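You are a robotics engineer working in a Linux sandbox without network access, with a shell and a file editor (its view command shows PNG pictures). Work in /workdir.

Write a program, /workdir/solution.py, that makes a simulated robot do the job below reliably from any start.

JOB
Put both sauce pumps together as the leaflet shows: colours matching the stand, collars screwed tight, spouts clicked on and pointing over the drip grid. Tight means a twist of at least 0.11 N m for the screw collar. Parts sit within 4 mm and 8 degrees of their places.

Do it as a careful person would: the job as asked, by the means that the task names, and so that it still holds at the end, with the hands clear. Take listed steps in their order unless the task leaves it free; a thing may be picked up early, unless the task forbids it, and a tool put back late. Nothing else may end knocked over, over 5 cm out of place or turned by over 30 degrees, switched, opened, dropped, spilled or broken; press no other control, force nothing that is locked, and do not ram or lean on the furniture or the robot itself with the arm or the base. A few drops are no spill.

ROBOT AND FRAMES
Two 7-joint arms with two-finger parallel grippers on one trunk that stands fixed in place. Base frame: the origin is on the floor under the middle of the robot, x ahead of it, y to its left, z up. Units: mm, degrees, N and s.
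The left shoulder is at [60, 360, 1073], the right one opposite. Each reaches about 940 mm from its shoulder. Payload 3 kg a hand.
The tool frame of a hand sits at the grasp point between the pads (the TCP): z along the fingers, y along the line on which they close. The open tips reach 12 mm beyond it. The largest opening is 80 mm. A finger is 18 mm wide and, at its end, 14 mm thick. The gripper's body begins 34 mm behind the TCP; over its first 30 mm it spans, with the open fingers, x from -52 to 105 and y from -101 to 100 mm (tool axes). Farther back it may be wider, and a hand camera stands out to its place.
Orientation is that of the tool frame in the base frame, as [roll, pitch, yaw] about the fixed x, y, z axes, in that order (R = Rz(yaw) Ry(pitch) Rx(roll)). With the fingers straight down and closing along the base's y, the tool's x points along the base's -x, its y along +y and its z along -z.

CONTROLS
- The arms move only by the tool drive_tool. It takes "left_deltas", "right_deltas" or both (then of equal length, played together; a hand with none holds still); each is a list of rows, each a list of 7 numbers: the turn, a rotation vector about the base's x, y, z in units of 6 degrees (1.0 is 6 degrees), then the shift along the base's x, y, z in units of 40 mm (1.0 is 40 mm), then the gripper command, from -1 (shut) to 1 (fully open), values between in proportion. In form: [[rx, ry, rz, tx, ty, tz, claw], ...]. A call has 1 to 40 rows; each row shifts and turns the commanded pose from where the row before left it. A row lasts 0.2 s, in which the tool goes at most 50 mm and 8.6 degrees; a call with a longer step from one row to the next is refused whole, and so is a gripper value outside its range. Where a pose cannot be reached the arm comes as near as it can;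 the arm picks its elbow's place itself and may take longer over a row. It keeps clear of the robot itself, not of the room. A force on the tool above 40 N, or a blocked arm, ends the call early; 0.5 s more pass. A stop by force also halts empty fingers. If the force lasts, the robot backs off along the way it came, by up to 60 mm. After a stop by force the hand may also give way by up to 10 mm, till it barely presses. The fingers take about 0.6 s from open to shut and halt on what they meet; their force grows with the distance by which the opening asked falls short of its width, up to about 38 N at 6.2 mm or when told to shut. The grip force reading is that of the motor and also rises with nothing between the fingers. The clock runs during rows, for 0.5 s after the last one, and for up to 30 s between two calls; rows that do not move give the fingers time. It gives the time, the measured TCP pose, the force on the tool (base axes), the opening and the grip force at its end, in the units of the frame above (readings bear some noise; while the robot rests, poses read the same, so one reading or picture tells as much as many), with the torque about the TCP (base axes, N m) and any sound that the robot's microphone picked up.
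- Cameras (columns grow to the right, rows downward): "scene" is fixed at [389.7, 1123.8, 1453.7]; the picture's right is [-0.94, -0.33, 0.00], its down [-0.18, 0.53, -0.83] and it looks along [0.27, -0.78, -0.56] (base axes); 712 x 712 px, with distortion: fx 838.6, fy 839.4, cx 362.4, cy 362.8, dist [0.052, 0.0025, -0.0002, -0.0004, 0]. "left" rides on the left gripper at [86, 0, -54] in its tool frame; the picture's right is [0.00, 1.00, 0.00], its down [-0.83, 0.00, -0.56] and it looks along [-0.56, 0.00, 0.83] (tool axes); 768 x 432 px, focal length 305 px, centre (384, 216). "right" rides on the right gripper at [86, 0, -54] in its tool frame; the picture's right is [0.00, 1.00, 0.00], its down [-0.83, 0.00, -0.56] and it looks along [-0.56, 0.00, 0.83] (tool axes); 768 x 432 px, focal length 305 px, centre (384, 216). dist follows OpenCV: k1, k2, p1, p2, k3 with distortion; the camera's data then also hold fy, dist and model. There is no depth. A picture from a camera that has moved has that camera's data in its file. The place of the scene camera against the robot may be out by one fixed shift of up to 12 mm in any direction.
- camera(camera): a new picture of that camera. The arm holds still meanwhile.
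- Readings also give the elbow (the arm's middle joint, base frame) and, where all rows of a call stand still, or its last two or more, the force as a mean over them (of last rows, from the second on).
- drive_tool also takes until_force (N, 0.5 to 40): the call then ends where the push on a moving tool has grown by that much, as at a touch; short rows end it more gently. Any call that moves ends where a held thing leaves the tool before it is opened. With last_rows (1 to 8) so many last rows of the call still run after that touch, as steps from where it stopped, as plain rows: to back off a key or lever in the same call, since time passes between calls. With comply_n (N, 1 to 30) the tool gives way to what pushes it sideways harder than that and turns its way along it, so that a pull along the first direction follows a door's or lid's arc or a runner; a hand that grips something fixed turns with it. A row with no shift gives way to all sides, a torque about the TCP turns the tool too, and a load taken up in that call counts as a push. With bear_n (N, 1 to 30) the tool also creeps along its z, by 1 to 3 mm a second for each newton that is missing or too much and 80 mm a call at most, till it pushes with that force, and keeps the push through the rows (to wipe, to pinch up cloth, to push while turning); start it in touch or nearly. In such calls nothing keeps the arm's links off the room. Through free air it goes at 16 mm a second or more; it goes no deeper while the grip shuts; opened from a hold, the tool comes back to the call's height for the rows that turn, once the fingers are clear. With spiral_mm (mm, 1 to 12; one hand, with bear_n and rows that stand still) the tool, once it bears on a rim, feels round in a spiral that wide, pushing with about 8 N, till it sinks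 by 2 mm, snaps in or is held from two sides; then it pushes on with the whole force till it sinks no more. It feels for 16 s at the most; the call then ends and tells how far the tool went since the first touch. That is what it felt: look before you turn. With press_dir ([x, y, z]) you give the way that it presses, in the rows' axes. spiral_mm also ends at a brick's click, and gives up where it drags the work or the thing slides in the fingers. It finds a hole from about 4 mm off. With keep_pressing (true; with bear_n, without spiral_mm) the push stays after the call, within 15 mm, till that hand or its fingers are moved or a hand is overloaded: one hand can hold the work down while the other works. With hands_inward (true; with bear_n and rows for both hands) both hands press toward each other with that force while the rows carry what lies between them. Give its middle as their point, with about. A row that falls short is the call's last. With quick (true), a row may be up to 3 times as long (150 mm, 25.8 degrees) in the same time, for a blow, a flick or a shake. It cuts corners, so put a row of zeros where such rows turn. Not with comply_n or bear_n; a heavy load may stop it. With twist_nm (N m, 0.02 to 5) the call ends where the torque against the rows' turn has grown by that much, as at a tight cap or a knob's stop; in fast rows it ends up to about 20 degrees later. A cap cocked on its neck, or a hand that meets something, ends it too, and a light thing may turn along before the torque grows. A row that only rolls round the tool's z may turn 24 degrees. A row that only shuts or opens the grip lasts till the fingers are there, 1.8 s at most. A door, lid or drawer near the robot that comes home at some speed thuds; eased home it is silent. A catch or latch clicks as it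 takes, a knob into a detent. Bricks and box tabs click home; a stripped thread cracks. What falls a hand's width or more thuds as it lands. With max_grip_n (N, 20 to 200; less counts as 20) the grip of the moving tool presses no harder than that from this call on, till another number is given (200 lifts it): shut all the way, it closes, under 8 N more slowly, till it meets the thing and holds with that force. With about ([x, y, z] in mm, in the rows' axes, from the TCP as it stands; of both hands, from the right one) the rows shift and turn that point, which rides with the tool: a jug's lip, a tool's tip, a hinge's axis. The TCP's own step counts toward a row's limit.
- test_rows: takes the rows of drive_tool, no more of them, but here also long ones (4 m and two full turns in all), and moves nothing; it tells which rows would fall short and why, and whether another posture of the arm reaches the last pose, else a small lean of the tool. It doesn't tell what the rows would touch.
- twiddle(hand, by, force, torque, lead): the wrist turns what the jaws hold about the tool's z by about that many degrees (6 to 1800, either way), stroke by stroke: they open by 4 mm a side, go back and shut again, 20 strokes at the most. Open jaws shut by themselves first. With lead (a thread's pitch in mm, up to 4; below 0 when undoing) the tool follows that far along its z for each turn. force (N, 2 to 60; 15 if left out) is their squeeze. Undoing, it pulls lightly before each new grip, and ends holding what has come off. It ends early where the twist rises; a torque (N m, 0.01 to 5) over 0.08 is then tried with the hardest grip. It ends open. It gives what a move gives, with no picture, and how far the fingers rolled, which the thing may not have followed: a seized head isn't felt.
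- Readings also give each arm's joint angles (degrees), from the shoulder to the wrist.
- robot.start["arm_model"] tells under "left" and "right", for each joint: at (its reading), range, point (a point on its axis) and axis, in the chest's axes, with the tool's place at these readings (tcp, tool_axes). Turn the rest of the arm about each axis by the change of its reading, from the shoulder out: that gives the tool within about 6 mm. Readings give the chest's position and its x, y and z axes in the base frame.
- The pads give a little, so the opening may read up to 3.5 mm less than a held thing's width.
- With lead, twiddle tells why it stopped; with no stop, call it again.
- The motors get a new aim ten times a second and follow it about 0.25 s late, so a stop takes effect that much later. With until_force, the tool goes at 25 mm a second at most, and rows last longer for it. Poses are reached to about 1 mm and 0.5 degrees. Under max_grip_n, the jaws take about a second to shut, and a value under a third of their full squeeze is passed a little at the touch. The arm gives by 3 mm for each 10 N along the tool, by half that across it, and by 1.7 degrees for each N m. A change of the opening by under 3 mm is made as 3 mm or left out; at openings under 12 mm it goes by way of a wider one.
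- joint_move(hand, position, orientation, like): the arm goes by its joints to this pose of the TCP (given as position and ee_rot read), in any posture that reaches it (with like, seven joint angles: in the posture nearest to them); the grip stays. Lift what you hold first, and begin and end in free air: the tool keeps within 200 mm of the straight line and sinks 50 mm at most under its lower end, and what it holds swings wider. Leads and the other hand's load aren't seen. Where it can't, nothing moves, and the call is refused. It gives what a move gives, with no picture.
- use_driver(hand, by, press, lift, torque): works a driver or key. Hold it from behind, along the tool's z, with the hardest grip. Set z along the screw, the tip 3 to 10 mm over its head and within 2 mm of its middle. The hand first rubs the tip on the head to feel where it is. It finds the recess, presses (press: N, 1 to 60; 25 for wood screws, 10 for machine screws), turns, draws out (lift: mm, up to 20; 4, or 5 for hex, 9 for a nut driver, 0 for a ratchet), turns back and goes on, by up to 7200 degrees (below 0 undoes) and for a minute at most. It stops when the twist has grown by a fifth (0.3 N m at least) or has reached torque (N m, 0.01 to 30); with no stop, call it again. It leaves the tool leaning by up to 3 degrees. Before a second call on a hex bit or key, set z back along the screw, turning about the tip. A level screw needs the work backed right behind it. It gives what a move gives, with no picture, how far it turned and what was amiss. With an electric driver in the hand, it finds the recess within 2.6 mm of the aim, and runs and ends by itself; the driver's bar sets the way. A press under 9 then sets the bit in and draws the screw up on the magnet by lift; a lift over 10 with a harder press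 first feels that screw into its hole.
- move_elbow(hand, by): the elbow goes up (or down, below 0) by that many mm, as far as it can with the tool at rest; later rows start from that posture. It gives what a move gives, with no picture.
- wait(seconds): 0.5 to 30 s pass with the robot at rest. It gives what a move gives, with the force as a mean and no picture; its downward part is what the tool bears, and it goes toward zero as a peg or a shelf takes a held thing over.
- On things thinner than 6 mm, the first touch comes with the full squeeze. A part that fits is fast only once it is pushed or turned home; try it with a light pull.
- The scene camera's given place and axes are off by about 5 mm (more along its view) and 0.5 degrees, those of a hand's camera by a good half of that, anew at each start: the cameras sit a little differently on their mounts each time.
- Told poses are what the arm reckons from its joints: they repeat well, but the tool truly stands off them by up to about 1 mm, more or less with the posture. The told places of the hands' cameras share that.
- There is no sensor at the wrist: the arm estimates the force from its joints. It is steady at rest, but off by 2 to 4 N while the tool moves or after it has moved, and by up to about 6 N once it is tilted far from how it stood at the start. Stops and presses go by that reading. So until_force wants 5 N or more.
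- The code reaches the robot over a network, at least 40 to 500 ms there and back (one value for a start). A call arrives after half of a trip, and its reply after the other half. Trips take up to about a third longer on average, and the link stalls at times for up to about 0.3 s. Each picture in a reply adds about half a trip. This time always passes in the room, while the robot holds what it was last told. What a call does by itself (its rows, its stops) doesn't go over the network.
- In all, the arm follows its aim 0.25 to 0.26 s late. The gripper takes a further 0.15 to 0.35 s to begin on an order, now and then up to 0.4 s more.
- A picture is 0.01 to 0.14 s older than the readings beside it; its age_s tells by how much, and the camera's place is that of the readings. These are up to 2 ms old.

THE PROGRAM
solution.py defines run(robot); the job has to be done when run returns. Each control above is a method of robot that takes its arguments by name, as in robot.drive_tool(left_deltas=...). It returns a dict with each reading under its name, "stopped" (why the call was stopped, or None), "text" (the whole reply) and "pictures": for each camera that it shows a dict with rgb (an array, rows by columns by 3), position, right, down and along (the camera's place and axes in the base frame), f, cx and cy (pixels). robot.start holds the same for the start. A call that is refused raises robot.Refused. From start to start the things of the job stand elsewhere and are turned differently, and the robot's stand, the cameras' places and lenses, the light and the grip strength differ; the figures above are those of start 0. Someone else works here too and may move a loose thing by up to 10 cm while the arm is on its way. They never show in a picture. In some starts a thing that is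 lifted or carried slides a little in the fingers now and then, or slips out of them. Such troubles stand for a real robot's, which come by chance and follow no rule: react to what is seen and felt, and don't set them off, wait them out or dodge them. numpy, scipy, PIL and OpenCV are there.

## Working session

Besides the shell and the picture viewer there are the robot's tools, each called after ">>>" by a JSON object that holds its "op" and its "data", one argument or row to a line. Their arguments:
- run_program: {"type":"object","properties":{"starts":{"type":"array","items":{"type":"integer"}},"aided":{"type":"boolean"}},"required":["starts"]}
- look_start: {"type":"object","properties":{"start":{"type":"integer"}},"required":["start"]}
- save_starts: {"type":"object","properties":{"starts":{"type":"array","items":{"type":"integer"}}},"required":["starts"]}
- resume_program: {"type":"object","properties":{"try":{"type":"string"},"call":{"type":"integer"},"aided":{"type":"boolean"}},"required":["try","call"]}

Start 0 reads:
clock: 0.0
left_position: [265.1, 726.6, 1000.2]
left_ee_rot: [180.0, 0.0, -179.9]
left_contact_force: [0.0, 0.0, 0.0]
left_moment: [0.0, 0.0, 0.0]
left_finger_gap: 80.0
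left_finger_force: 0.2
left_joint angles: [-61.8, -16.5, 1.0, 147.9, 0.4, 48.6, -61.0]
left_elbow: [56.1, 349.7, 1399.0]
right_position: [484.9, -19.6, 1064.0]
right_ee_rot: [180.0, 0.0, 180.0]
right_contact_force: [0.0, 0.0, 0.0]
right_moment: [0.0, 0.0, 0.0]
right_finger_gap: 80.0
right_finger_force: 0.1
right_joint angles: [33.8, -0.1, 4.9, 119.8, 0.0, 60.4, 38.7]
right_elbow: [124.1, -309.0, 1388.9]
chest position: [-0.0, 0.0, 1073.1]
chest axes: [[1.0, 0.0, 0.0], [0.0, 1.0, 0.0], [0.0, 0.0, 1.0]]
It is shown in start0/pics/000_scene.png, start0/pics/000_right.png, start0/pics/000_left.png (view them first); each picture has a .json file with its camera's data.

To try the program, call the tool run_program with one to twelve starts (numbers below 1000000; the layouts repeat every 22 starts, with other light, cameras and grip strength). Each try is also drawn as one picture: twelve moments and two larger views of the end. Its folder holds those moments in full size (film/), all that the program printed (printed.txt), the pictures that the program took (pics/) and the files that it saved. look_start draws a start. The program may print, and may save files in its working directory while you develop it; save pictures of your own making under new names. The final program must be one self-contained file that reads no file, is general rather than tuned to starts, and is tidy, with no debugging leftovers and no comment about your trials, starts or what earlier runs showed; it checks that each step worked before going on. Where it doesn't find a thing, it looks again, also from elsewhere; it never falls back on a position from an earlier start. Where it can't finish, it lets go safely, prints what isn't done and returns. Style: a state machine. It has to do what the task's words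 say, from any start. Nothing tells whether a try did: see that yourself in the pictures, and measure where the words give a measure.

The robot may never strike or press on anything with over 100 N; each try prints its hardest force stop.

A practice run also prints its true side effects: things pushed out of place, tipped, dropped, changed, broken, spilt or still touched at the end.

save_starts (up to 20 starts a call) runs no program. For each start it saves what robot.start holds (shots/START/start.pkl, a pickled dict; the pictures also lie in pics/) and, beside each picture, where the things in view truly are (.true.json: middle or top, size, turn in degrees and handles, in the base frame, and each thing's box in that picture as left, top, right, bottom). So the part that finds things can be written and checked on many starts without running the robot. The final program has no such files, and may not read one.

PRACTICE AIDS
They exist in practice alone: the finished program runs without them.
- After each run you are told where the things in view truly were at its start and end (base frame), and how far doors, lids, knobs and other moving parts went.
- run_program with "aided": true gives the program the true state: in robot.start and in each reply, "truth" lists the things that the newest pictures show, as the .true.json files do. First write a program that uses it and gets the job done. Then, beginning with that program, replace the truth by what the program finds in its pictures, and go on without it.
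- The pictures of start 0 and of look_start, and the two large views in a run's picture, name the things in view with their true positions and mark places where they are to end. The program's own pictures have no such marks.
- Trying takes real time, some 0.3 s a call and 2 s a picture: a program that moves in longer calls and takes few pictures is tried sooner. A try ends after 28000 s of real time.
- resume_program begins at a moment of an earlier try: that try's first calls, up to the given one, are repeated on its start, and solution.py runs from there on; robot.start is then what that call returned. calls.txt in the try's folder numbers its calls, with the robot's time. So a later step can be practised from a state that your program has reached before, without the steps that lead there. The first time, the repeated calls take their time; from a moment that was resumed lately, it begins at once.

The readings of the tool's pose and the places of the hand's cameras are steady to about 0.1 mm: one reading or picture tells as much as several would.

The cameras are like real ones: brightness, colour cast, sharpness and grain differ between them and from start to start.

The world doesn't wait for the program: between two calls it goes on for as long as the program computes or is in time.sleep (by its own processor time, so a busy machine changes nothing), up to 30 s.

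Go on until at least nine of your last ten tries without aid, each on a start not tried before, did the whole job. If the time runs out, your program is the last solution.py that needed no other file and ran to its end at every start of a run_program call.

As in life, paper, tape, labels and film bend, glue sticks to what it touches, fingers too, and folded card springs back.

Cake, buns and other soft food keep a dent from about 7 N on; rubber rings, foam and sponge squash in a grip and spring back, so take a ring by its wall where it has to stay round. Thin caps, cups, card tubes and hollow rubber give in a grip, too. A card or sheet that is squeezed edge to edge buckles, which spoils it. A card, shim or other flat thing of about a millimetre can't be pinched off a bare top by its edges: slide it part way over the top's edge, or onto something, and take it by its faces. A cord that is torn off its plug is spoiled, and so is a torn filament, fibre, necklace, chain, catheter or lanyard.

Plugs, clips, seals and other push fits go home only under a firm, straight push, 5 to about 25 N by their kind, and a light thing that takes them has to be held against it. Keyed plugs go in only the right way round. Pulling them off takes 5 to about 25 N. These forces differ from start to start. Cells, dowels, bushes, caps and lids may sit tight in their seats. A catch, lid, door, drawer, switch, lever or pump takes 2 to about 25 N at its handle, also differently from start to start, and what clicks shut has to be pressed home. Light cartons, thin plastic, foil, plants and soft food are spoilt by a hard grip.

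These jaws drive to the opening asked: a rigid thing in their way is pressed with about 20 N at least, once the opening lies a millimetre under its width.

```bash
cd /workdir; ls -laR . | head -50; cat start0/pics/*.json; nproc; free -g; python3 -V; pip list 2>/dev/null
```

```text
.:
total 16
drwxr-xr-x  4 agent agent 4096 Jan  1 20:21 .
drwxr-xr-x 22 root  root  4096 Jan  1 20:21 ..
drwxr-xr-x  2 agent agent 4096 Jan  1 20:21 pics
drwxr-xr-x  3 agent agent 4096 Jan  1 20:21 start0

./pics:
total 8
drwxr-xr-x 2 agent agent 4096 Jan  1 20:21 .
drwxr-xr-x 4 agent agent 4096 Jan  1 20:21 ..

./start0:
total 12
drwxr-xr-x 3 agent agent 4096 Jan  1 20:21 .
drwxr-xr-x 4 agent agent 4096 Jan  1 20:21 ..
drwxr-xr-x 2 agent agent 4096 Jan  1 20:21 pics

./start0/pics:
total 1420
drwxr-xr-x 2 agent agent   4096 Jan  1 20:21 .
drwxr-xr-x 3 agent agent   4096 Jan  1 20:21 ..
-rw-r--r-- 1 agent agent    191 Jan  1  1970 000_left.json
-rw-r--r-- 1 agent agent 394870 Jan  1  1970 000_left.png
-rw-r--r-- 1 agent agent    193 Jan  1  1970 000_right.json
-rw-r--r-- 1 agent agent 370398 Jan  1  1970 000_right.png
-rw-r--r-- 1 agent agent    275 Jan  1  1970 000_scene.json
-rw-r--r-- 1 agent agent 659511 Jan  1  1970 000_scene.png
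{"position": [178.3, 725.9, 1054.9], "right": [-0.0016, 1.0, -0.0], "down": [0.8274, 0.0013, 0.5616], "along": [0.5616, 0.0008, -0.8274], "f": 305.0, "cx": 384.0, "cy": 216.0, "age_s": 0.033}{"position": [398.1, -20.1, 1118.0], "right": [-0.0006, 1.0, 0.0001], "down": [0.8273, 0.0004, 0.5616], "along": [0.5616, 0.0003, -0.8273], "f": 305.0, "cx": 384.0, "cy": 216.0, "age_s": 0.037}{"position": [389.7, 1123.8, 1453.7], "right": [-0.9438, -0.3304, 0.0], "down": [-0.1843, 0.5266, -0.8299], "along": [0.2742, -0.7833, -0.558], "f": 838.6, "cx": 362.4, "cy": 362.8, "fy": 839.4, "dist": [0.052, 0.0025, -0.0002, -0.0004, 0], "model": "radial", "age_s": 0.024}2
               total        used        free      shared  buff/cache   available
Mem:               3           0           3           0           0           3
Swap:              0           0           0
Python 3.13.15
```

View /workdir/start0/pics/000_scene.png

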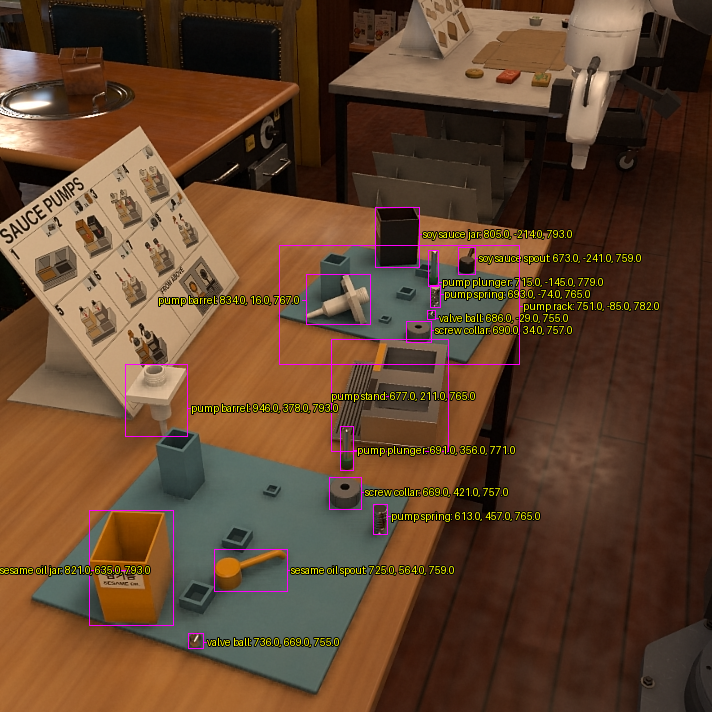

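View /workdir/start0/pics/000_right.png

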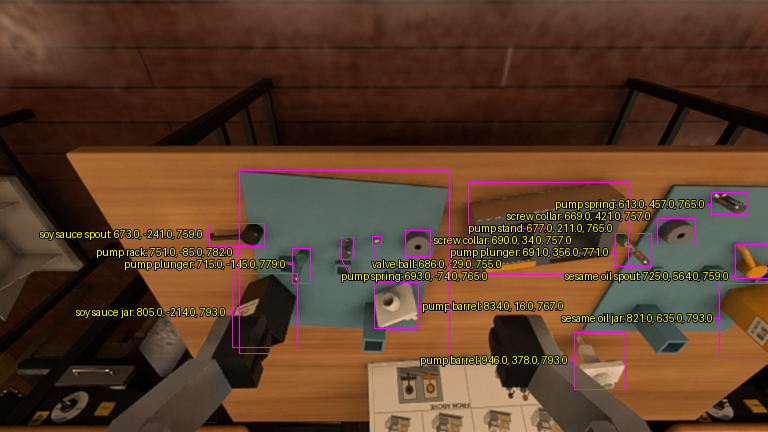

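View /workdir/start0/pics/000_left.png

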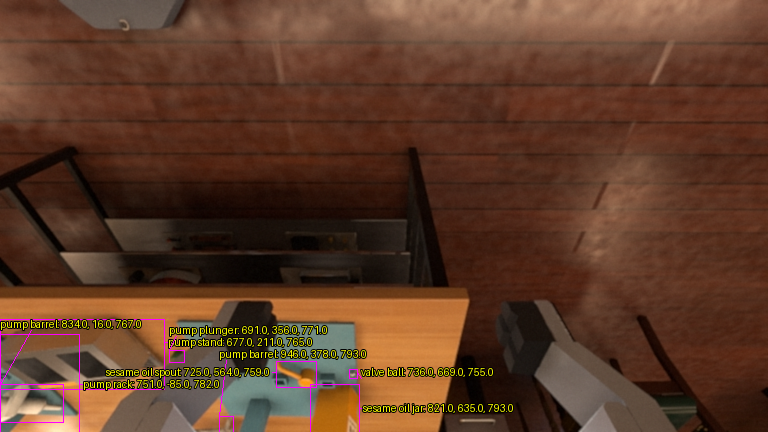

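>>> {"op": "save_starts", "data": {
  "starts": [0,1,2,3,4,5,6,7,8,9,10,11]
}}

```text
shots/0: start.pkl, pics/000_scene.true.json, pics/000_right.true.json, pics/000_left.true.json
shots/1: start.pkl, pics/000_scene.true.json, pics/000_right.true.json, pics/000_left.true.json
shots/2: start.pkl, pics/000_scene.true.json, pics/000_right.true.json, pics/000_left.true.json
shots/3: start.pkl, pics/000_scene.true.json, pics/000_right.true.json, pics/000_left.true.json
shots/4: start.pkl, pics/000_scene.true.json, pics/000_right.true.json, pics/000_left.true.json
shots/5: start.pkl, pics/000_scene.true.json, pics/000_right.true.json, pics/000_left.true.json
shots/6: start.pkl, pics/000_scene.true.json, pics/000_right.true.json, pics/000_left.true.json
shots/7: start.pkl, pics/000_scene.true.json, pics/000_right.true.json, pics/000_left.true.json
shots/8: start.pkl, pics/000_scene.true.json, pics/000_right.true.json, pics/000_left.true.json
shots/9: start.pkl, pics/000_scene.true.json, pics/000_right.true.json, pics/000_left.true.json
shots/10: start.pkl, pics/000_scene.true.json, pics/000_right.true.json, pics/000_left.true.json
shots/11: start.pkl, pics/000_scene.true.json, pics/000_right.true.json, pics/000_left.true.json
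```

>>> {"op": "save_starts", "data": {
  "starts": [12,13,14,15,16,17,18,19,20,21,22,23,44,45]
}}

```text
shots/12: start.pkl, pics/000_scene.true.json, pics/000_right.true.json, pics/000_left.true.json
shots/13: start.pkl, pics/000_scene.true.json, pics/000_right.true.json, pics/000_left.true.json
shots/14: start.pkl, pics/000_scene.true.json, pics/000_right.true.json, pics/000_left.true.json
shots/15: start.pkl, pics/000_scene.true.json, pics/000_right.true.json, pics/000_left.true.json
shots/16: start.pkl, pics/000_scene.true.json, pics/000_right.true.json, pics/000_left.true.json
shots/17: start.pkl, pics/000_scene.true.json, pics/000_right.true.json, pics/000_left.true.json
shots/18: start.pkl, pics/000_scene.true.json, pics/000_right.true.json, pics/000_left.true.json
shots/19: start.pkl, pics/000_scene.true.json, pics/000_right.true.json, pics/000_left.true.json
shots/20: start.pkl, pics/000_scene.true.json, pics/000_right.true.json, pics/000_left.true.json
shots/21: start.pkl, pics/000_scene.true.json, pics/000_right.true.json, pics/000_left.true.json
shots/22: start.pkl, pics/000_scene.true.json, pics/000_right.true.json, pics/000_left.true.json
shots/23: start.pkl, pics/000_scene.true.json, pics/000_right.true.json, pics/000_left.true.json
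shots/44: start.pkl, pics/000_scene.true.json, pics/000_right.true.json, pics/000_left.true.json
shots/45: start.pkl, pics/000_scene.true.json, pics/000_right.true.json, pics/000_left.true.json
```

```bash
cd /workdir; mkdir -p tmp; python3 -c "
from PIL import Image
import numpy as np
for g in range(3):
    im=Image.new('RGB',(1424,1424))
    for i in range(4):
        im.paste(Image.open(f'shots/{g*4+i}/pics/000_scene.png'),((i%2)*712,(i//2)*712))
    im.save(f'tmp/m{g}.png')
im=Image.open('shots/0/pics/000_scene.png').crop((0,110,260,430)).resize((1300,1600),Image.LANCZOS);im.save('tmp/leaf.png')
"
```

```text
(no output)
```

View /workdir/tmp/m0.png

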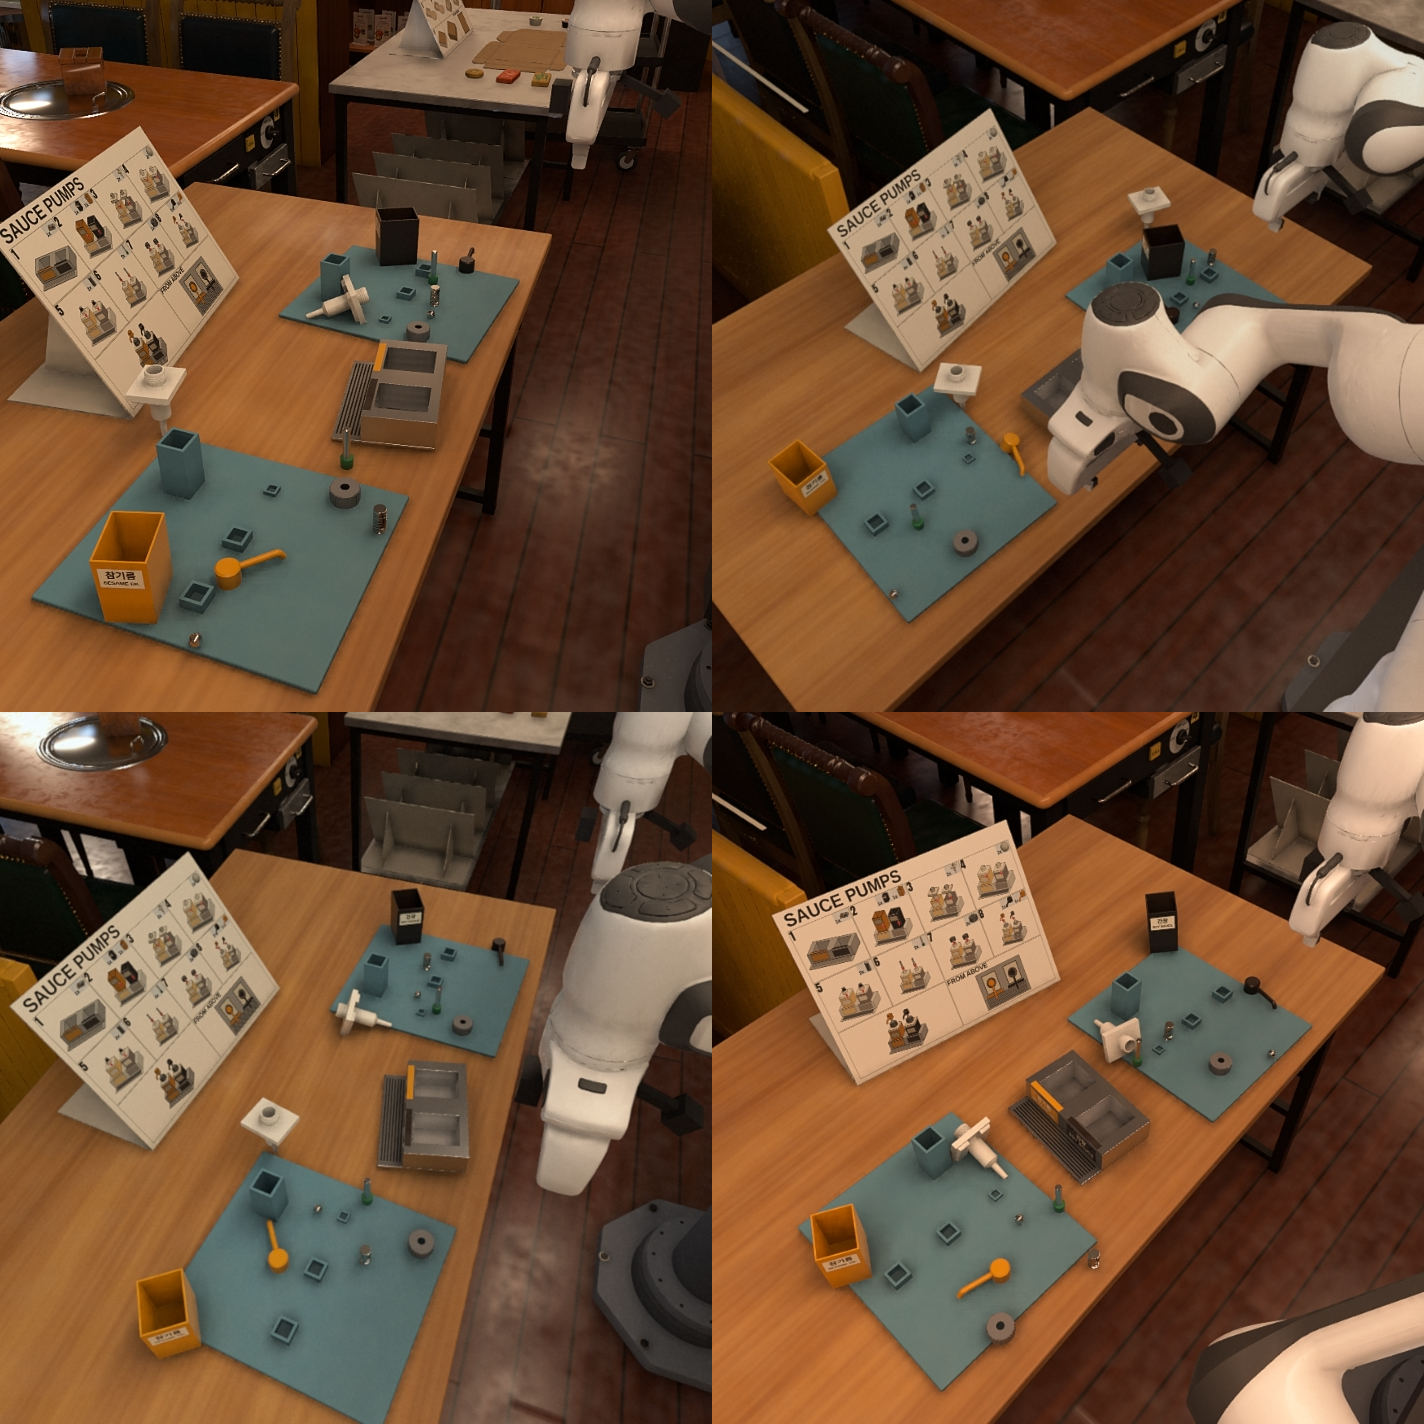

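View /workdir/tmp/leaf.png

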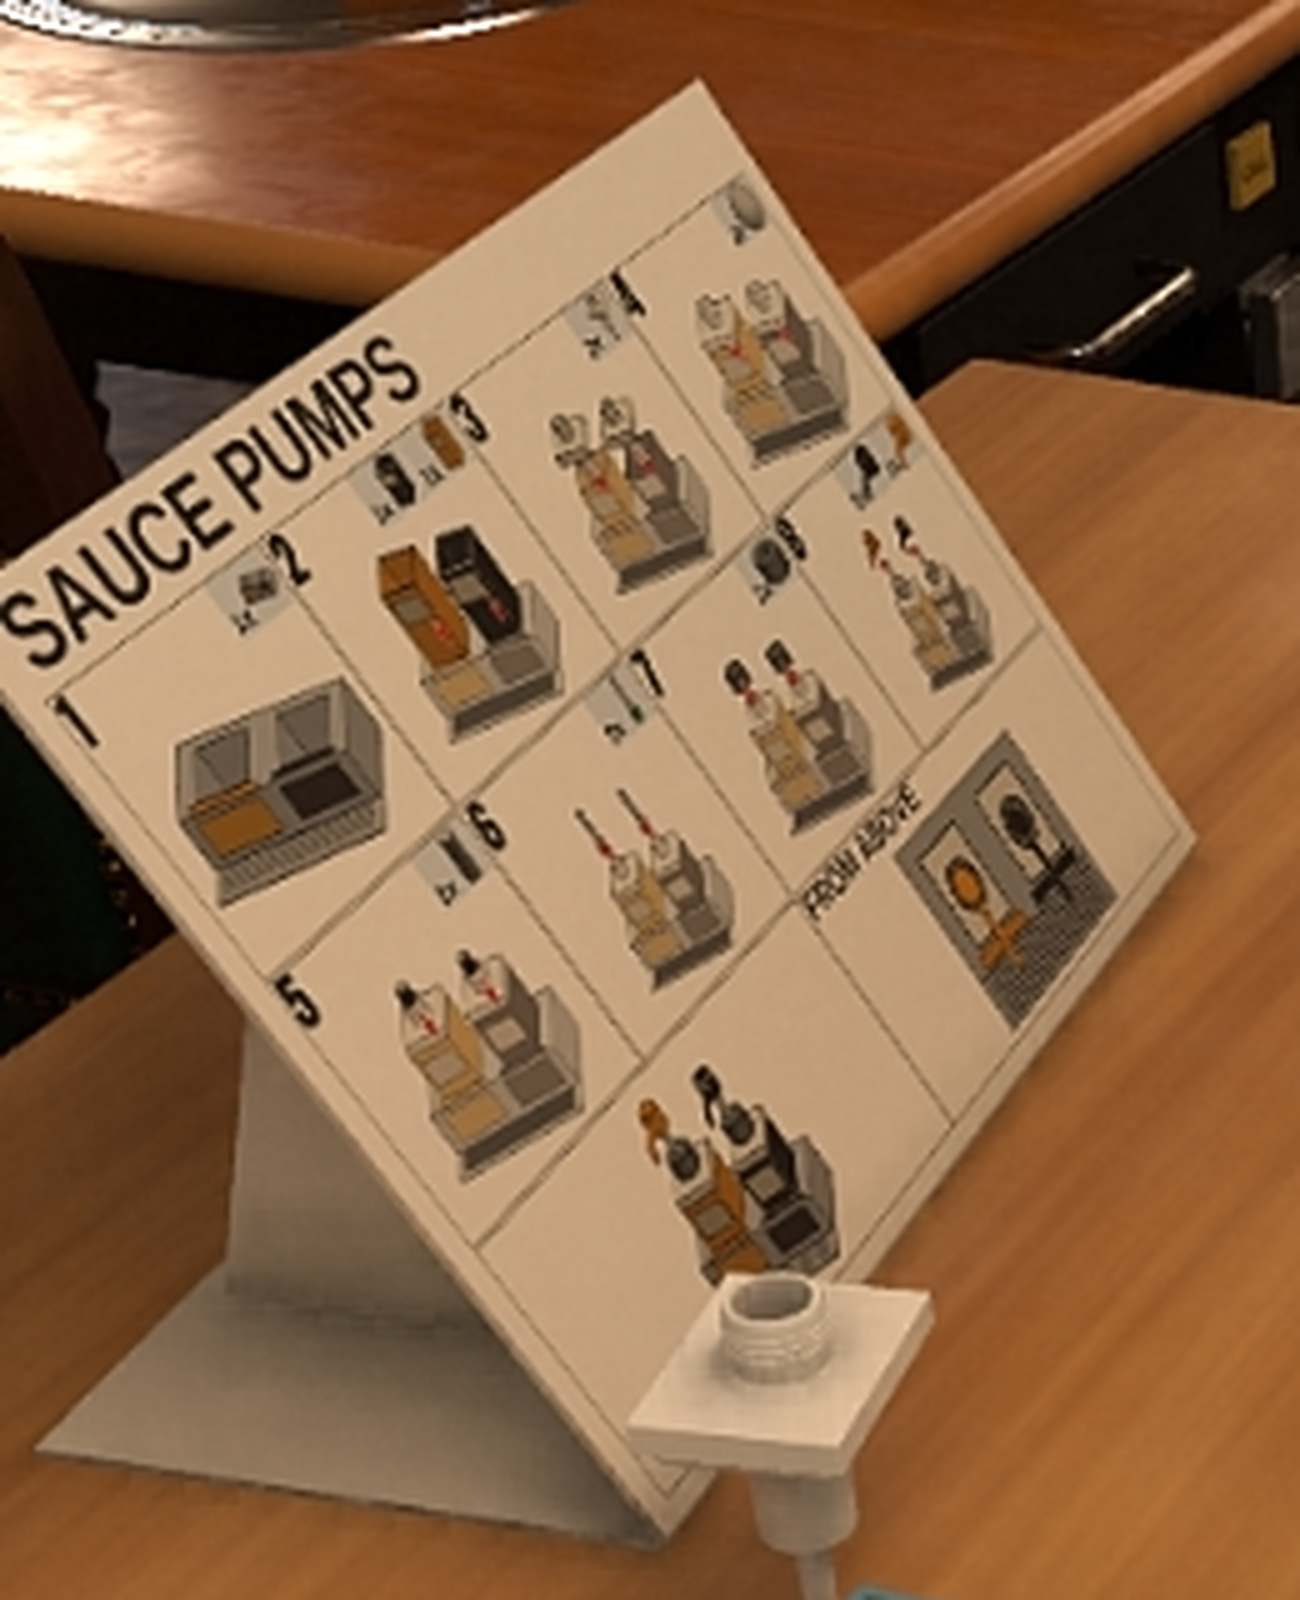

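View /workdir/tmp/m1.png

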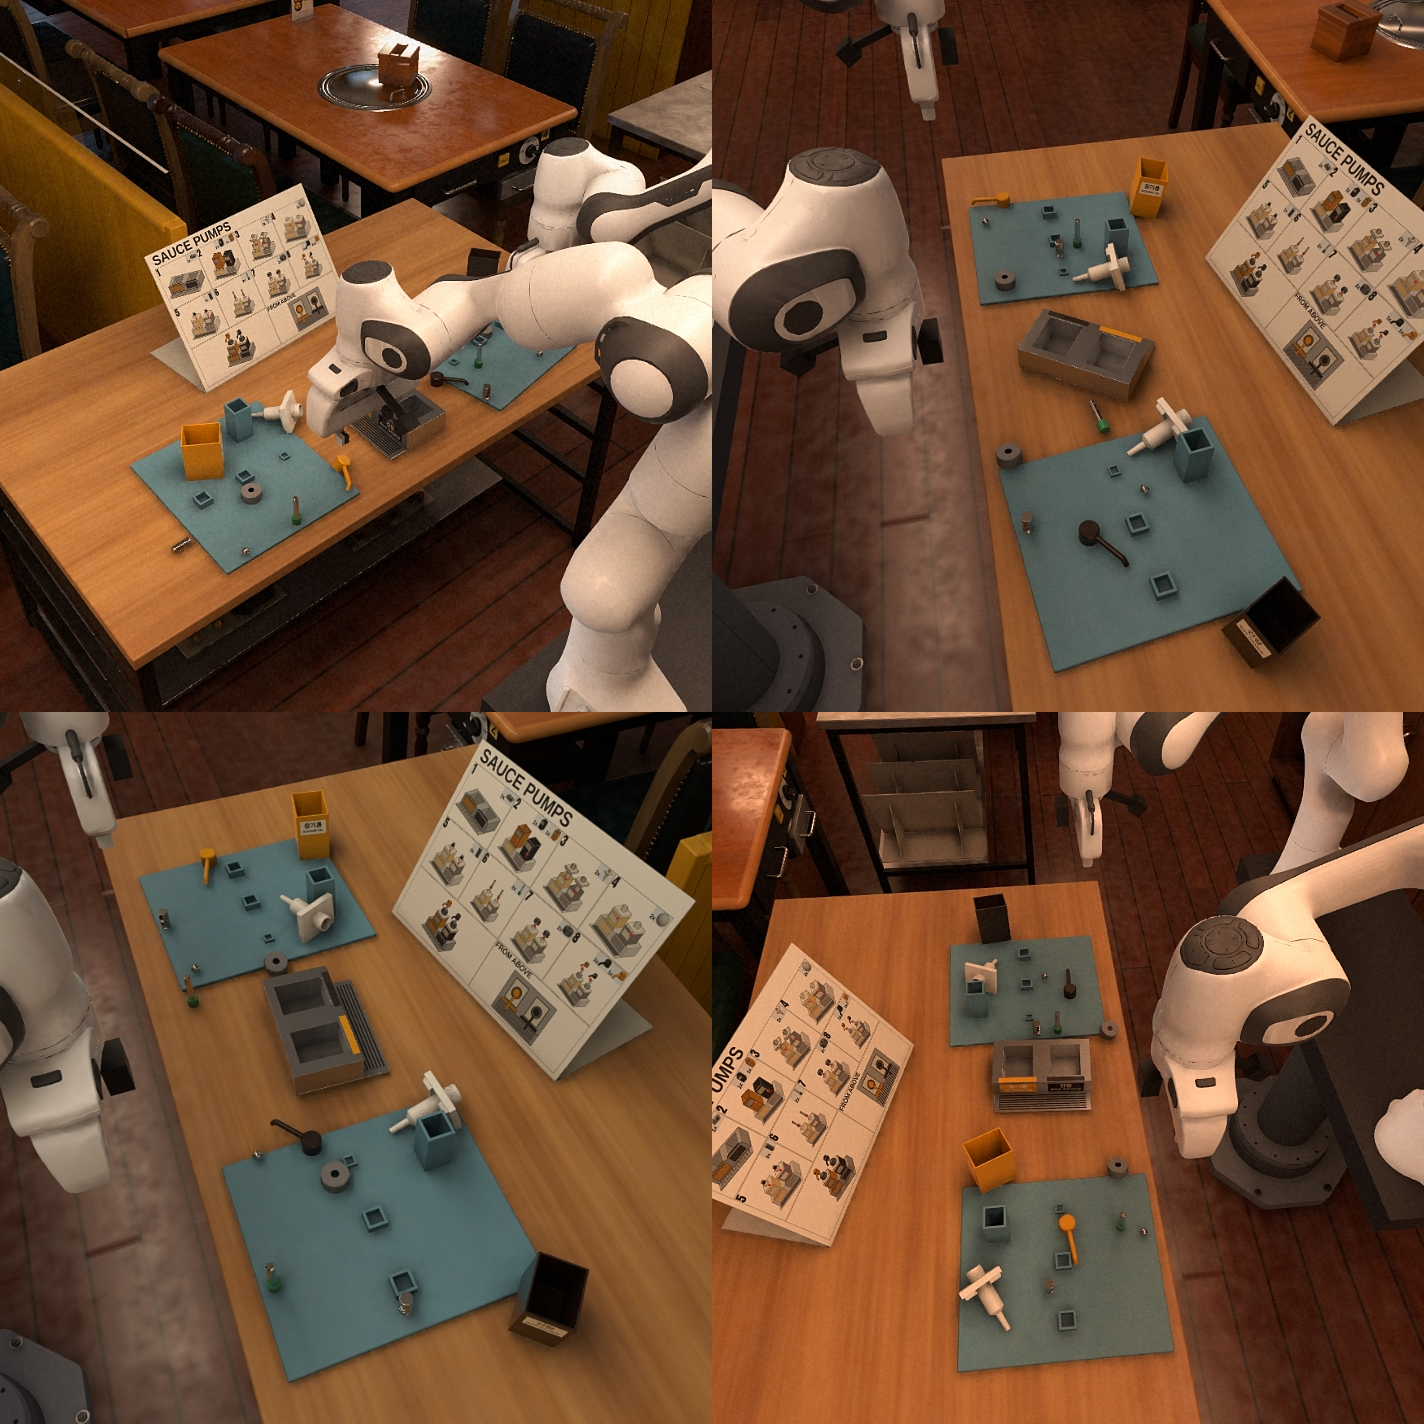

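View /workdir/tmp/m2.png

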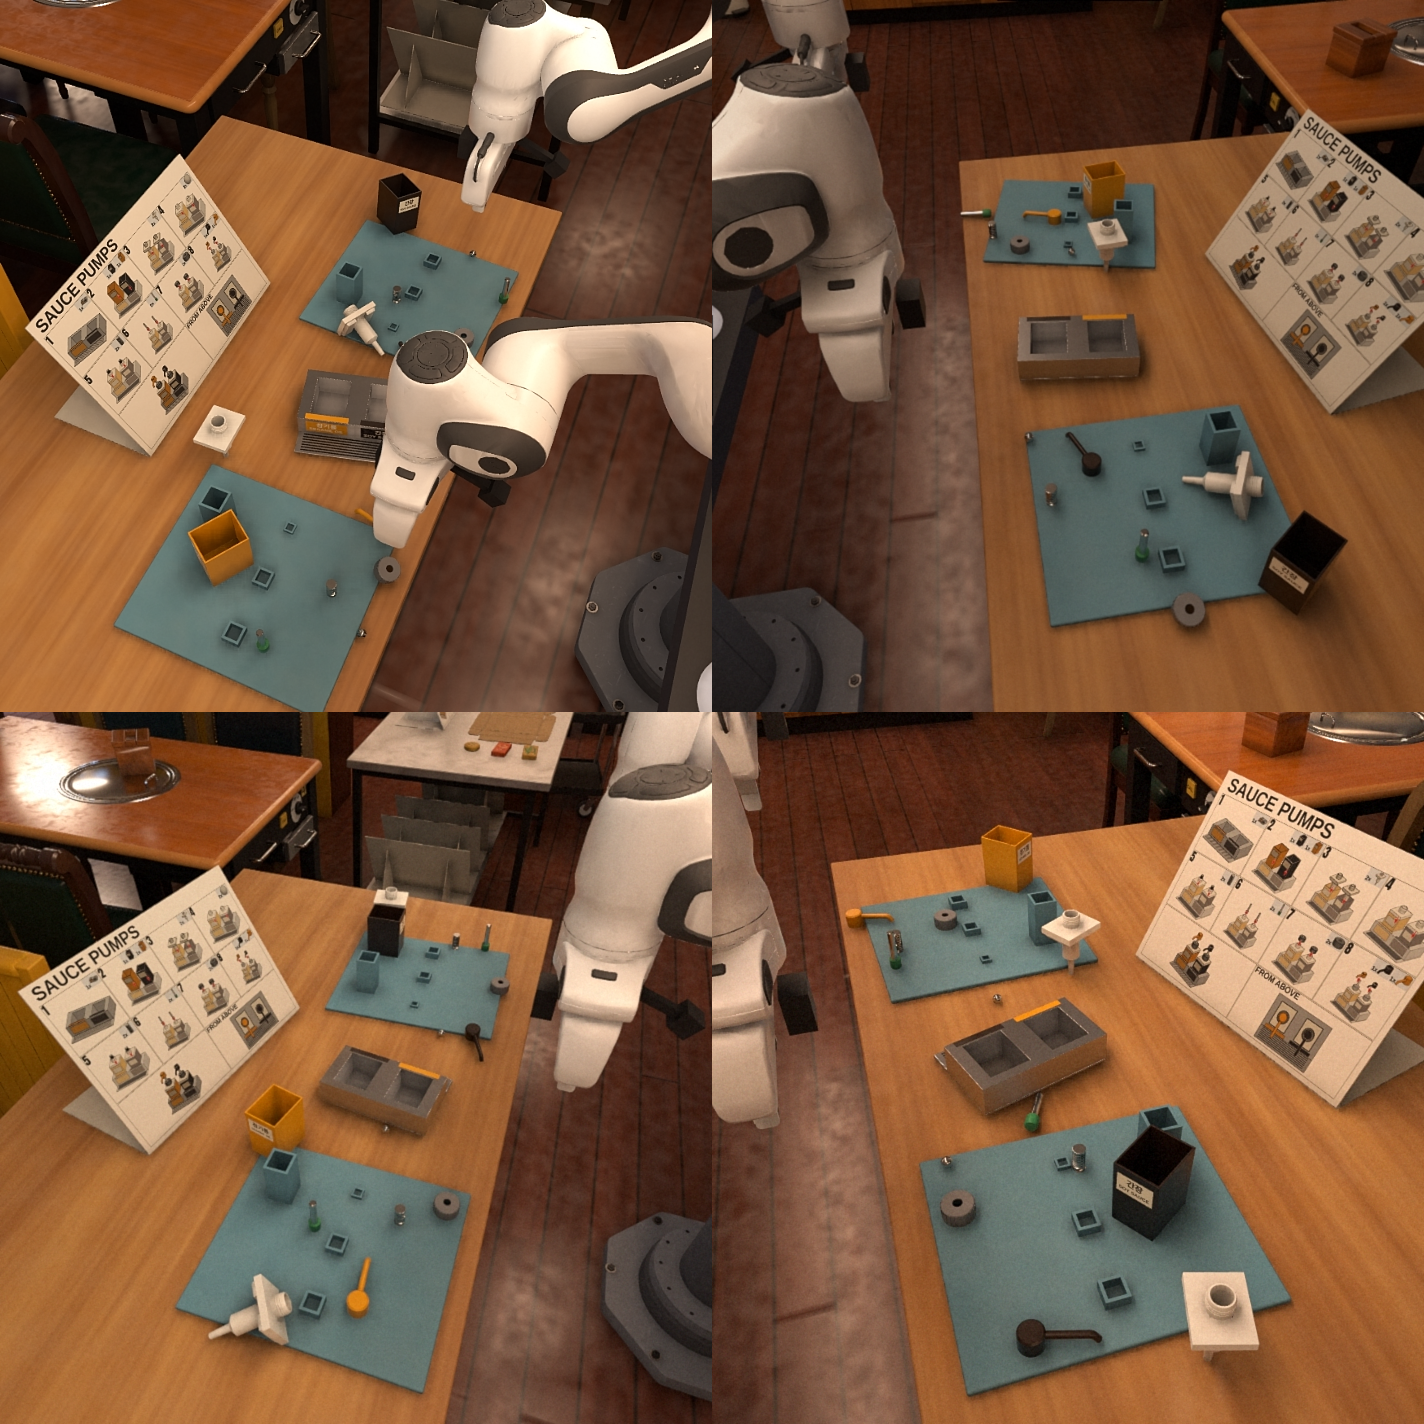

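```bash
cd /workdir; cat > tmp/truth.py <<'E'
import json,glob,pickle
def things(s):
    out=[]
    for c in ('scene','right','left'):
        for t in json.load(open(f'/workdir/shots/{s}/pics/000_{c}.true.json'))['things']:
            if not any(o['name']==t['name'] and o['centre']==t['centre'] for o in out): out.append(t)
    return sorted(out,key=lambda t:(t['name'],t['centre'][1]))
if __name__=='__main__':
  for s in list(range(24)):
    d=pickle.load(open(f'/workdir/shots/{s}/start.pkl','rb'))
    print('==',s,d['left_position'],d['right_position'],d['pictures']['scene']['position'], d['chest position'])
    T=things(s)
    print('   '+' | '.join(f"{t['name'].replace('pump ','').replace('sesame oil','O').replace('soy sauce','S').replace('valve ','').replace('screw ','')} {int(t['centre'][0])},{int(t['centre'][1])},{int(t['centre'][2])} y{int(t['yaw'])}"+(f" T{t['tilt']}" if t['tilt'] else '') for t in T))
E
python3 tmp/truth.py
```

```text
== 0 [265.1, 726.6, 1000.2] [484.9, -19.6, 1064.0] [ 389.7 1123.8 1453.7] [-0.0, 0.0, 1073.1]
   barrel 834,16,767 y-149 T73 | barrel 946,378,793 y-170 | plunger 715,-145,779 y-141 | plunger 691,356,771 y12 | rack 751,-85,782 y-95 | spring 693,-74,765 y-87 | spring 613,457,765 y-151 | stand 677,211,765 y101 | collar 690,34,757 y-37 | collar 669,421,757 y70 | O jar 821,635,793 y16 | O spout 725,564,759 y-44 | S jar 805,-214,793 y118 | S spout 673,-241,759 y4 | ball 686,-29,755 y-99 | ball 736,669,755 y-139
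== 1 [486.1, 405.3, 1023.5] [583.3, -103.7, 1067.6] [ 103.9  856.3 1905.4] [0.0, -0.0, 1072.9]
   barrel 944,-195,793 y-23 | barrel 863,377,793 y128 | plunger 775,-136,779 y180 | plunger 731,576,779 y178 | rack 765,-84,782 y-90 | spring 782,-209,765 y114 | spring 794,415,765 y-51 | stand 716,214,765 y-90 | collar 611,-31,757 y54 | collar 653,546,757 y177 | O jar 900,660,793 y94 | O spout 718,384,756 y-112 T24 | S jar 842,-123,793 y-34 | S spout 764,-40,759 y80 | ball 725,-92,755 y27 | ball 666,671,755 y-73
== 2 [509.9, 438.7, 1082.2] [509.5, -102.0, 1054.3] [ 582.9  856.8 1619. ] [0.2, -0.0, 1072.9]
   barrel 847,49,766 y-22 T75 | barrel 896,360,793 y-104 | plunger 725,-25,779 y127 | plunger 725,404,779 y149 | rack 752,-103,782 y-93 | spring 776,-143,765 y132 | spring 699,493,765 y-11 | stand 685,230,765 y104 | collar 669,3,757 y147 | collar 629,449,757 y-46 | O jar 906,657,793 y-145 | O spout 829,515,759 y36 | S jar 847,-235,793 y28 | S spout 642,-231,753 y-164 T3 | ball 771,-54,755 y73 | ball 790,444,755 y-21
== 3 [271.8, 722.6, 995.4] [567.2, -34.2, 1076.1] [ 303.6  809.4 1750.9] [-0.0, 0.2, 1072.9]
   barrel 826,97,767 y164 T73 | barrel 822,418,767 y-2 T73 | plunger 761,111,779 y109 | plunger 677,406,779 y81 | rack 750,-28,782 y-93 | spring 756,28,765 y-116 | spring 585,437,757 y11 | stand 760,269,765 y170 | collar 649,26,757 y74 | collar 615,592,757 y-51 | O jar 847,660,793 y-122 | O spout 679,561,759 y163 | S jar 920,-168,792 y41 T10 | S spout 684,-159,759 y-107 | ball 596,-52,755 y-180 | ball 708,459,755 y74
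== 4 [501.2, 436.9, 1020.6] [551.5, -27.5, 1040.2] [-329.9 1139.9 2013.2] [-0.0, -0.1, 1073.0]
   barrel 818,-39,767 y-105 T73 | barrel 849,376,766 y-170 T75 | plunger 712,-51,779 y36 | plunger 608,504,779 y127 | rack 771,-108,782 y-81 | spring 629,10,765 y23 | spring 692,687,748 y-178 T90 | stand 715,203,765 y179 | collar 783,-139,757 y103 | collar 708,531,757 y121 | O jar 821,557,793 y147 | O spout 641,369,756 y-116 T30 | S jar 919,-270,789 y127 T11 | S spout 713,32,753 y-54 T3 | ball 653,-177,755 y-172 | ball 607,613,755 y-37
== 5 [552.0, 397.5, 1098.4] [481.4, -60.4, 996.1] [ 569.5 -575.2 1599.6] [-0.1, 0.0, 1073.2]
   barrel 812,-33,767 y17 T73 | barrel 809,337,767 y-6 T73 | plunger 736,33,747 y5 T94 | plunger 786,440,779 y-85 | rack 752,-159,782 y-84 | spring 602,-134,765 y180 | spring 748,419,765 y107 | stand 749,163,765 y146 | collar 592,-17,754 y-165 T16 | collar 635,358,757 y45 | O jar 952,540,789 y166 T10 | O spout 638,603,759 y-96 | S jar 857,-329,789 y-64 T10 | S spout 696,-183,759 y37 | ball 771,-110,755 y160 | ball 621,540,755 y149
== 6 [566.0, 343.3, 1065.5] [479.7, -72.7, 1031.5] [ 572.7 -531.  1640.2] [-0.1, -0.2, 1073.0]
   barrel 864,-17,767 y5 T73 | barrel 833,413,774 y-64 T86 | plunger 605,-174,779 y-79 | plunger 618,305,771 y55 | rack 751,-136,782 y-90 | spring 739,-252,765 y-27 | spring 616,480,765 y109 | stand 787,174,765 y87 | collar 719,-65,757 y-3 | collar 759,331,755 y178 T19 | O jar 907,595,793 y-11 | O spout 714,591,759 y-18 | S jar 884,-311,790 y140 T7 | S spout 690,15,759 y-143 | ball 634,4,755 y-82 | ball 637,365,755 y154
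== 7 [567.7, 401.1, 1065.8] [621.3, -171.1, 1045.3] [ 732.8  749.7 1709.3] [-0.2, 0.0, 1073.0]
   barrel 839,-129,767 y66 T73 | barrel 847,558,767 y-60 T73 | plunger 696,36,779 y170 | plunger 625,462,779 y-23 | rack 758,-95,782 y-90 | spring 740,36,765 y-137 | spring 754,550,765 y161 | stand 737,153,765 y176 | collar 589,49,754 y7 T16 | collar 615,358,755 y-122 T18 | O jar 840,337,790 y-66 T8 | O spout 713,478,759 y-173 | S jar 819,-269,789 y-83 T11 | S spout 660,-89,759 y-1 | ball 712,-115,755 y-72 | ball 589,477,755 y42
== 8 [557.5, 371.5, 1014.8] [634.1, -128.5, 1083.0] [ 426.2  867.1 1961.1] [-0.1, -0.2, 1073.0]
   barrel 793,-19,766 y-29 T71 | barrel 911,295,793 y1 | plunger 589,-202,779 y-76 | plunger 707,554,779 y99 | rack 758,465,782 y-90 | spring 774,-125,765 y115 | spring 651,443,765 y-108 | stand 735,157,765 y-165 | collar 627,-80,757 y80 | collar 588,381,756 y-109 T23 | O jar 819,461,793 y-35 | O spout 632,319,759 y77 | S jar 853,-326,790 y-127 T8 | S spout 702,-5,756 y50 T30 | ball 679,-290,755 y148 | ball 586,481,747 y134
== 9 [421.7, 332.2, 1098.7] [481.8, -57.6, 1036.4] [ 614.9 -568.4 1523.7] [-0.0, 0.1, 1073.0]
   barrel 874,-100,767 y-28 T73 | barrel 812,408,793 y5 | plunger 747,-179,779 y6 | plunger 578,627,747 y-106 T94 | rack 787,-101,782 y-90 | spring 646,-81,765 y158 | spring 609,538,765 y103 | stand 726,208,765 y173 | collar 785,-255,755 y-55 T18 | collar 658,491,757 y-10 | O jar 842,599,793 y99 | O spout 711,580,759 y-108 | S jar 922,-237,793 y-53 | S spout 697,-12,759 y-157 | ball 626,27,755 y108 | ball 754,456,755 y-15
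== 10 [507.5, 388.1, 1064.4] [483.3, -42.9, 1033.9] [ 566.7  958.9 1535.1] [0.2, 0.0, 1073.0]
   barrel 899,-269,793 y-82 | barrel 807,664,766 y-146 T71 | plunger 677,-253,779 y65 | plunger 781,510,779 y-136 | rack 782,-108,782 y-88 | spring 741,-241,765 y33 | spring 669,463,765 y-38 | stand 760,217,765 y-7 | collar 624,-122,757 y-12 | collar 610,422,757 y-110 | O jar 890,385,793 y-14 | O spout 689,575,759 y6 | S jar 885,-190,793 y-88 | S spout 636,59,754 y-153 T12 | ball 705,45,747 y-155 | ball 737,304,747 y-111 T120
== 11 [498.7, 366.0, 1084.0] [483.5, -42.0, 996.0] [ 576.7 -584.7 1436.3] [0.1, 0.1, 1073.0]
   barrel 818,-268,793 y-17 | barrel 881,377,793 y121 | plunger 746,92,747 y-69 T95 | plunger 622,461,779 y-169 | rack 758,-95,782 y-90 | spring 770,-15,765 y-26 | spring 632,507,765 y-15 | stand 753,199,765 y-162 | collar 624,-39,757 y81 | collar 719,563,757 y95 | O jar 855,674,793 y44 | O spout 599,610,753 y68 T3 | S jar 826,-95,793 y125 | S spout 687,-217,759 y74 | ball 624,33,755 y-41 | ball 754,336,747 y51 T116
== 12 [540.8, 394.1, 1021.7] [632.4, -38.0, 1010.5] [-281.6 1249.  1839. ] [0.1, -0.1, 1072.9]
   barrel 805,-158,767 y-175 T73 | barrel 829,349,793 y97 | plunger 665,-159,779 y50 | plunger 619,645,779 y-116 | rack 748,-97,782 y-87 | spring 613,-79,765 y136 | spring 718,509,765 y104 | stand 669,202,765 y-108 | collar 649,-11,757 y148 | collar 641,600,757 y-1 | O jar 846,640,793 y158 | O spout 737,633,759 y121 | S jar 812,-271,790 y147 T7 | S spout 599,-190,753 y102 T3 | ball 743,45,755 y140 | ball 783,414,755 y140
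== 13 [472.7, 426.6, 1040.3] [427.8, -562.2, 1012.6] [ 424.4  862.8 2129. ] [0.0, -0.2, 1073.1]
   barrel 869,-120,767 y161 T73 | barrel 841,375,767 y-7 T73 | plunger 726,-21,779 y-100 | plunger 585,368,771 y148 | rack 767,512,782 y-92 | spring 726,-179,765 y16 | spring 657,443,765 y112 | stand 747,220,765 y-179 | collar 667,29,757 y26 | collar 731,648,757 y-103 | O jar 929,626,793 y110 | O spout 643,633,759 y-92 | S jar 855,-242,793 y-132 | S spout 616,-220,753 y45 T3 | ball 760,-240,755 y-162 | ball 663,490,755 y-141
== 14 [536.6, 383.9, 1036.2] [654.7, -16.9, 1065.6] [-135.2  901.  1683.6] [0.0, -0.1, 1073.0]
   barrel 817,17,767 y159 T73 | barrel 831,675,793 y117 | plunger 641,-209,779 y-173 | plunger 681,442,779 y-110 | rack 758,-95,782 y-90 | spring 719,-62,765 y136 | spring 699,550,765 y144 | stand 681,203,765 y-74 | collar 583,-203,755 y-100 T18 | collar 769,366,757 y3 T26 | O jar 937,340,785 y-52 | O spout 613,511,759 y0 | S jar 822,-287,785 y-93 | S spout 723,-235,759 y78 | ball 666,-64,755 y53 | ball 630,599,755 y-55
== 15 [267.6, 725.0, 1029.0] [564.5, -36.3, 1084.5] [ 201.2  878.4 1654.1] [0.0, 0.0, 1073.1]
   barrel 873,11,767 y138 T73 | barrel 826,418,767 y-60 T73 | plunger 586,15,771 y-120 | plunger 717,527,779 y-4 | rack 775,-94,782 y-91 | spring 794,-183,765 y94 | spring 741,607,765 y44 | stand 712,214,765 y12 | collar 667,-159,757 y133 | collar 755,669,755 y145 T19 | O jar 863,568,793 y-92 | O spout 634,684,750 y164 T90 | S jar 843,-101,793 y-78 | S spout 708,-244,759 y34 | ball 610,-111,755 y-79 | ball 776,568,755 y-151
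== 16 [354.0, 391.2, 1070.7] [479.9, -71.1, 1045.6] [ 273.5 1211.8 1656. ] [-0.0, 0.2, 1073.1]
   barrel 808,43,764 y95 T81 | barrel 827,388,767 y-3 T73 | plunger 657,-234,779 y114 | plunger 708,387,779 y7 | rack 758,-95,782 y-90 | spring 579,12,757 y-126 | spring 571,573,748 y89 T90 | stand 750,224,765 y49 | collar 708,-64,757 y-83 | collar 684,508,757 y-144 | O jar 935,593,792 y67 T10 | O spout 794,678,752 y106 T22 | S jar 838,-166,793 y-62 | S spout 612,-80,759 y65 | ball 737,45,755 y-178 | ball 651,567,755 y127
== 17 [483.6, 427.5, 1088.2] [567.2, -103.8, 1090.9] [ 596.5 -164.7 1781.5] [0.0, -0.0, 1072.9]
   barrel 844,-117,804 y-38 T3 | barrel 826,445,767 y71 T73 | plunger 593,47,747 y7 T94 | plunger 716,444,779 y-16 | rack 758,-145,782 y-90 | spring 772,-68,765 y110 | spring 664,316,765 y-172 | stand 744,154,765 y-52 | collar 695,-111,757 y74 | collar 662,528,757 y45 | O jar 952,552,790 y126 T7 | O spout 747,579,759 y53 | S jar 834,-214,793 y-75 | S spout 605,-248,765 y90 T21 | ball 798,47,747 y110 T98 | ball 590,394,755 y-151
== 18 [513.0, 312.0, 1038.1] [691.8, -47.7, 1032.2] [ 640.8  859.4 1599.5] [0.0, 0.1, 1073.0]
   barrel 806,-18,766 y11 T75 | barrel 819,376,767 y-72 T73 | plunger 732,-299,779 y-47 | plunger 745,418,779 y-119 | rack 759,-168,782 y-82 | spring 664,-99,765 y111 | spring 579,480,757 y18 | stand 792,158,765 y-177 | collar 694,-36,757 y69 | collar 637,467,757 y19 | O jar 961,306,790 y99 T8 | O spout 749,632,753 y157 T12 | S jar 840,-178,793 y-29 | S spout 640,-219,759 y109 | ball 597,-47,755 y95 | ball 781,507,755 y160
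== 19 [456.2, 429.8, 1059.6] [577.5, -37.5, 1075.4] [ 424.9 1256.1 1691.5] [0.1, 0.0, 1072.8]
   barrel 817,-19,767 y-130 T73 | barrel 834,686,793 y33 | plunger 625,-135,779 y5 | plunger 612,437,779 y-46 | rack 752,-97,782 y-91 | spring 645,72,748 y-3 T90 | spring 768,476,765 y21 | stand 705,218,765 y115 | collar 679,-90,757 y-144 | collar 671,476,757 y-88 | O jar 842,543,793 y38 | O spout 674,661,759 y135 | S jar 834,-273,790 y56 T7 | S spout 673,-231,759 y5 | ball 610,-45,755 y109 | ball 761,646,755 y35
== 20 [507.8, 353.6, 1072.3] [582.6, -30.5, 1093.3] [ 654.2 -481.  1743.6] [0.1, 0.2, 1072.9]
   barrel 886,5,766 y132 T71 | barrel 833,372,793 y-83 | plunger 773,-74,779 y137 | plunger 671,422,779 y-42 | rack 742,-109,782 y-87 | spring 597,-227,765 y-71 | spring 604,515,765 y71 | stand 763,206,765 y14 | collar 662,-16,757 y-139 | collar 600,394,755 y161 T18 | O jar 917,615,793 y-106 | O spout 786,502,759 y147 | S jar 814,-169,793 y145 | S spout 693,-232,759 y83 | ball 645,-67,755 y-62 | ball 672,673,755 y147
== 21 [493.3, 388.2, 1045.2] [641.1, -136.5, 1017.6] [ 240.3  785.3 2014.4] [0.1, -0.0, 1072.9]
   barrel 866,-75,770 y-29 T78 | barrel 931,383,793 y-175 | plunger 690,-211,779 y98 | plunger 695,511,779 y85 | rack 781,-97,782 y-89 | spring 656,-238,765 y175 | spring 717,637,765 y55 | stand 812,205,765 y95 | collar 641,-26,757 y30 | collar 600,451,757 y25 | O jar 811,511,793 y-59 | O spout 690,382,759 y-10 | S jar 911,-274,789 y166 T7 | S spout 695,-93,759 y-93 | ball 702,35,755 y-57 | ball 721,562,755 y-49
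== 22 [513.1, 437.4, 999.6] [407.0, -54.2, 1060.3] [ 503.3 -758.5 1780.9] [-0.1, 0.1, 1073.0]
   barrel 834,16,767 y-149 T73 | barrel 946,377,793 y-170 | plunger 715,-145,779 y-141 | plunger 691,356,771 y12 | rack 764,530,782 y-91 | spring 693,-74,765 y-87 | spring 613,457,765 y-152 | stand 677,211,765 y101 | collar 690,34,757 y-37 | collar 669,421,757 y70 | O jar 821,635,793 y16 | O spout 725,564,759 y-44 | S jar 805,-214,793 y118 | S spout 673,-241,759 y4 | ball 686,-29,755 y-99 | ball 736,668,755 y-139
== 23 [476.8, 437.3, 1087.6] [530.8, -94.0, 1087.6] [ 662.6 -625.4 1402. ] [-0.2, -0.0, 1073.0]
   barrel 944,-195,793 y-23 | barrel 862,377,793 y128 | plunger 775,-136,779 y180 | plunger 731,576,779 y178 | rack 765,-84,782 y-90 | spring 782,-209,765 y114 | spring 794,415,765 y-51 | stand 716,214,765 y-89 | collar 611,-31,757 y54 | collar 653,546,757 y177 | O jar 900,660,793 y94 | O spout 718,384,756 y-112 T24 | S jar 842,-123,793 y-34 | S spout 764,-40,759 y80 | ball 725,-92,755 y27 | ball 666,672,755 y-73
```

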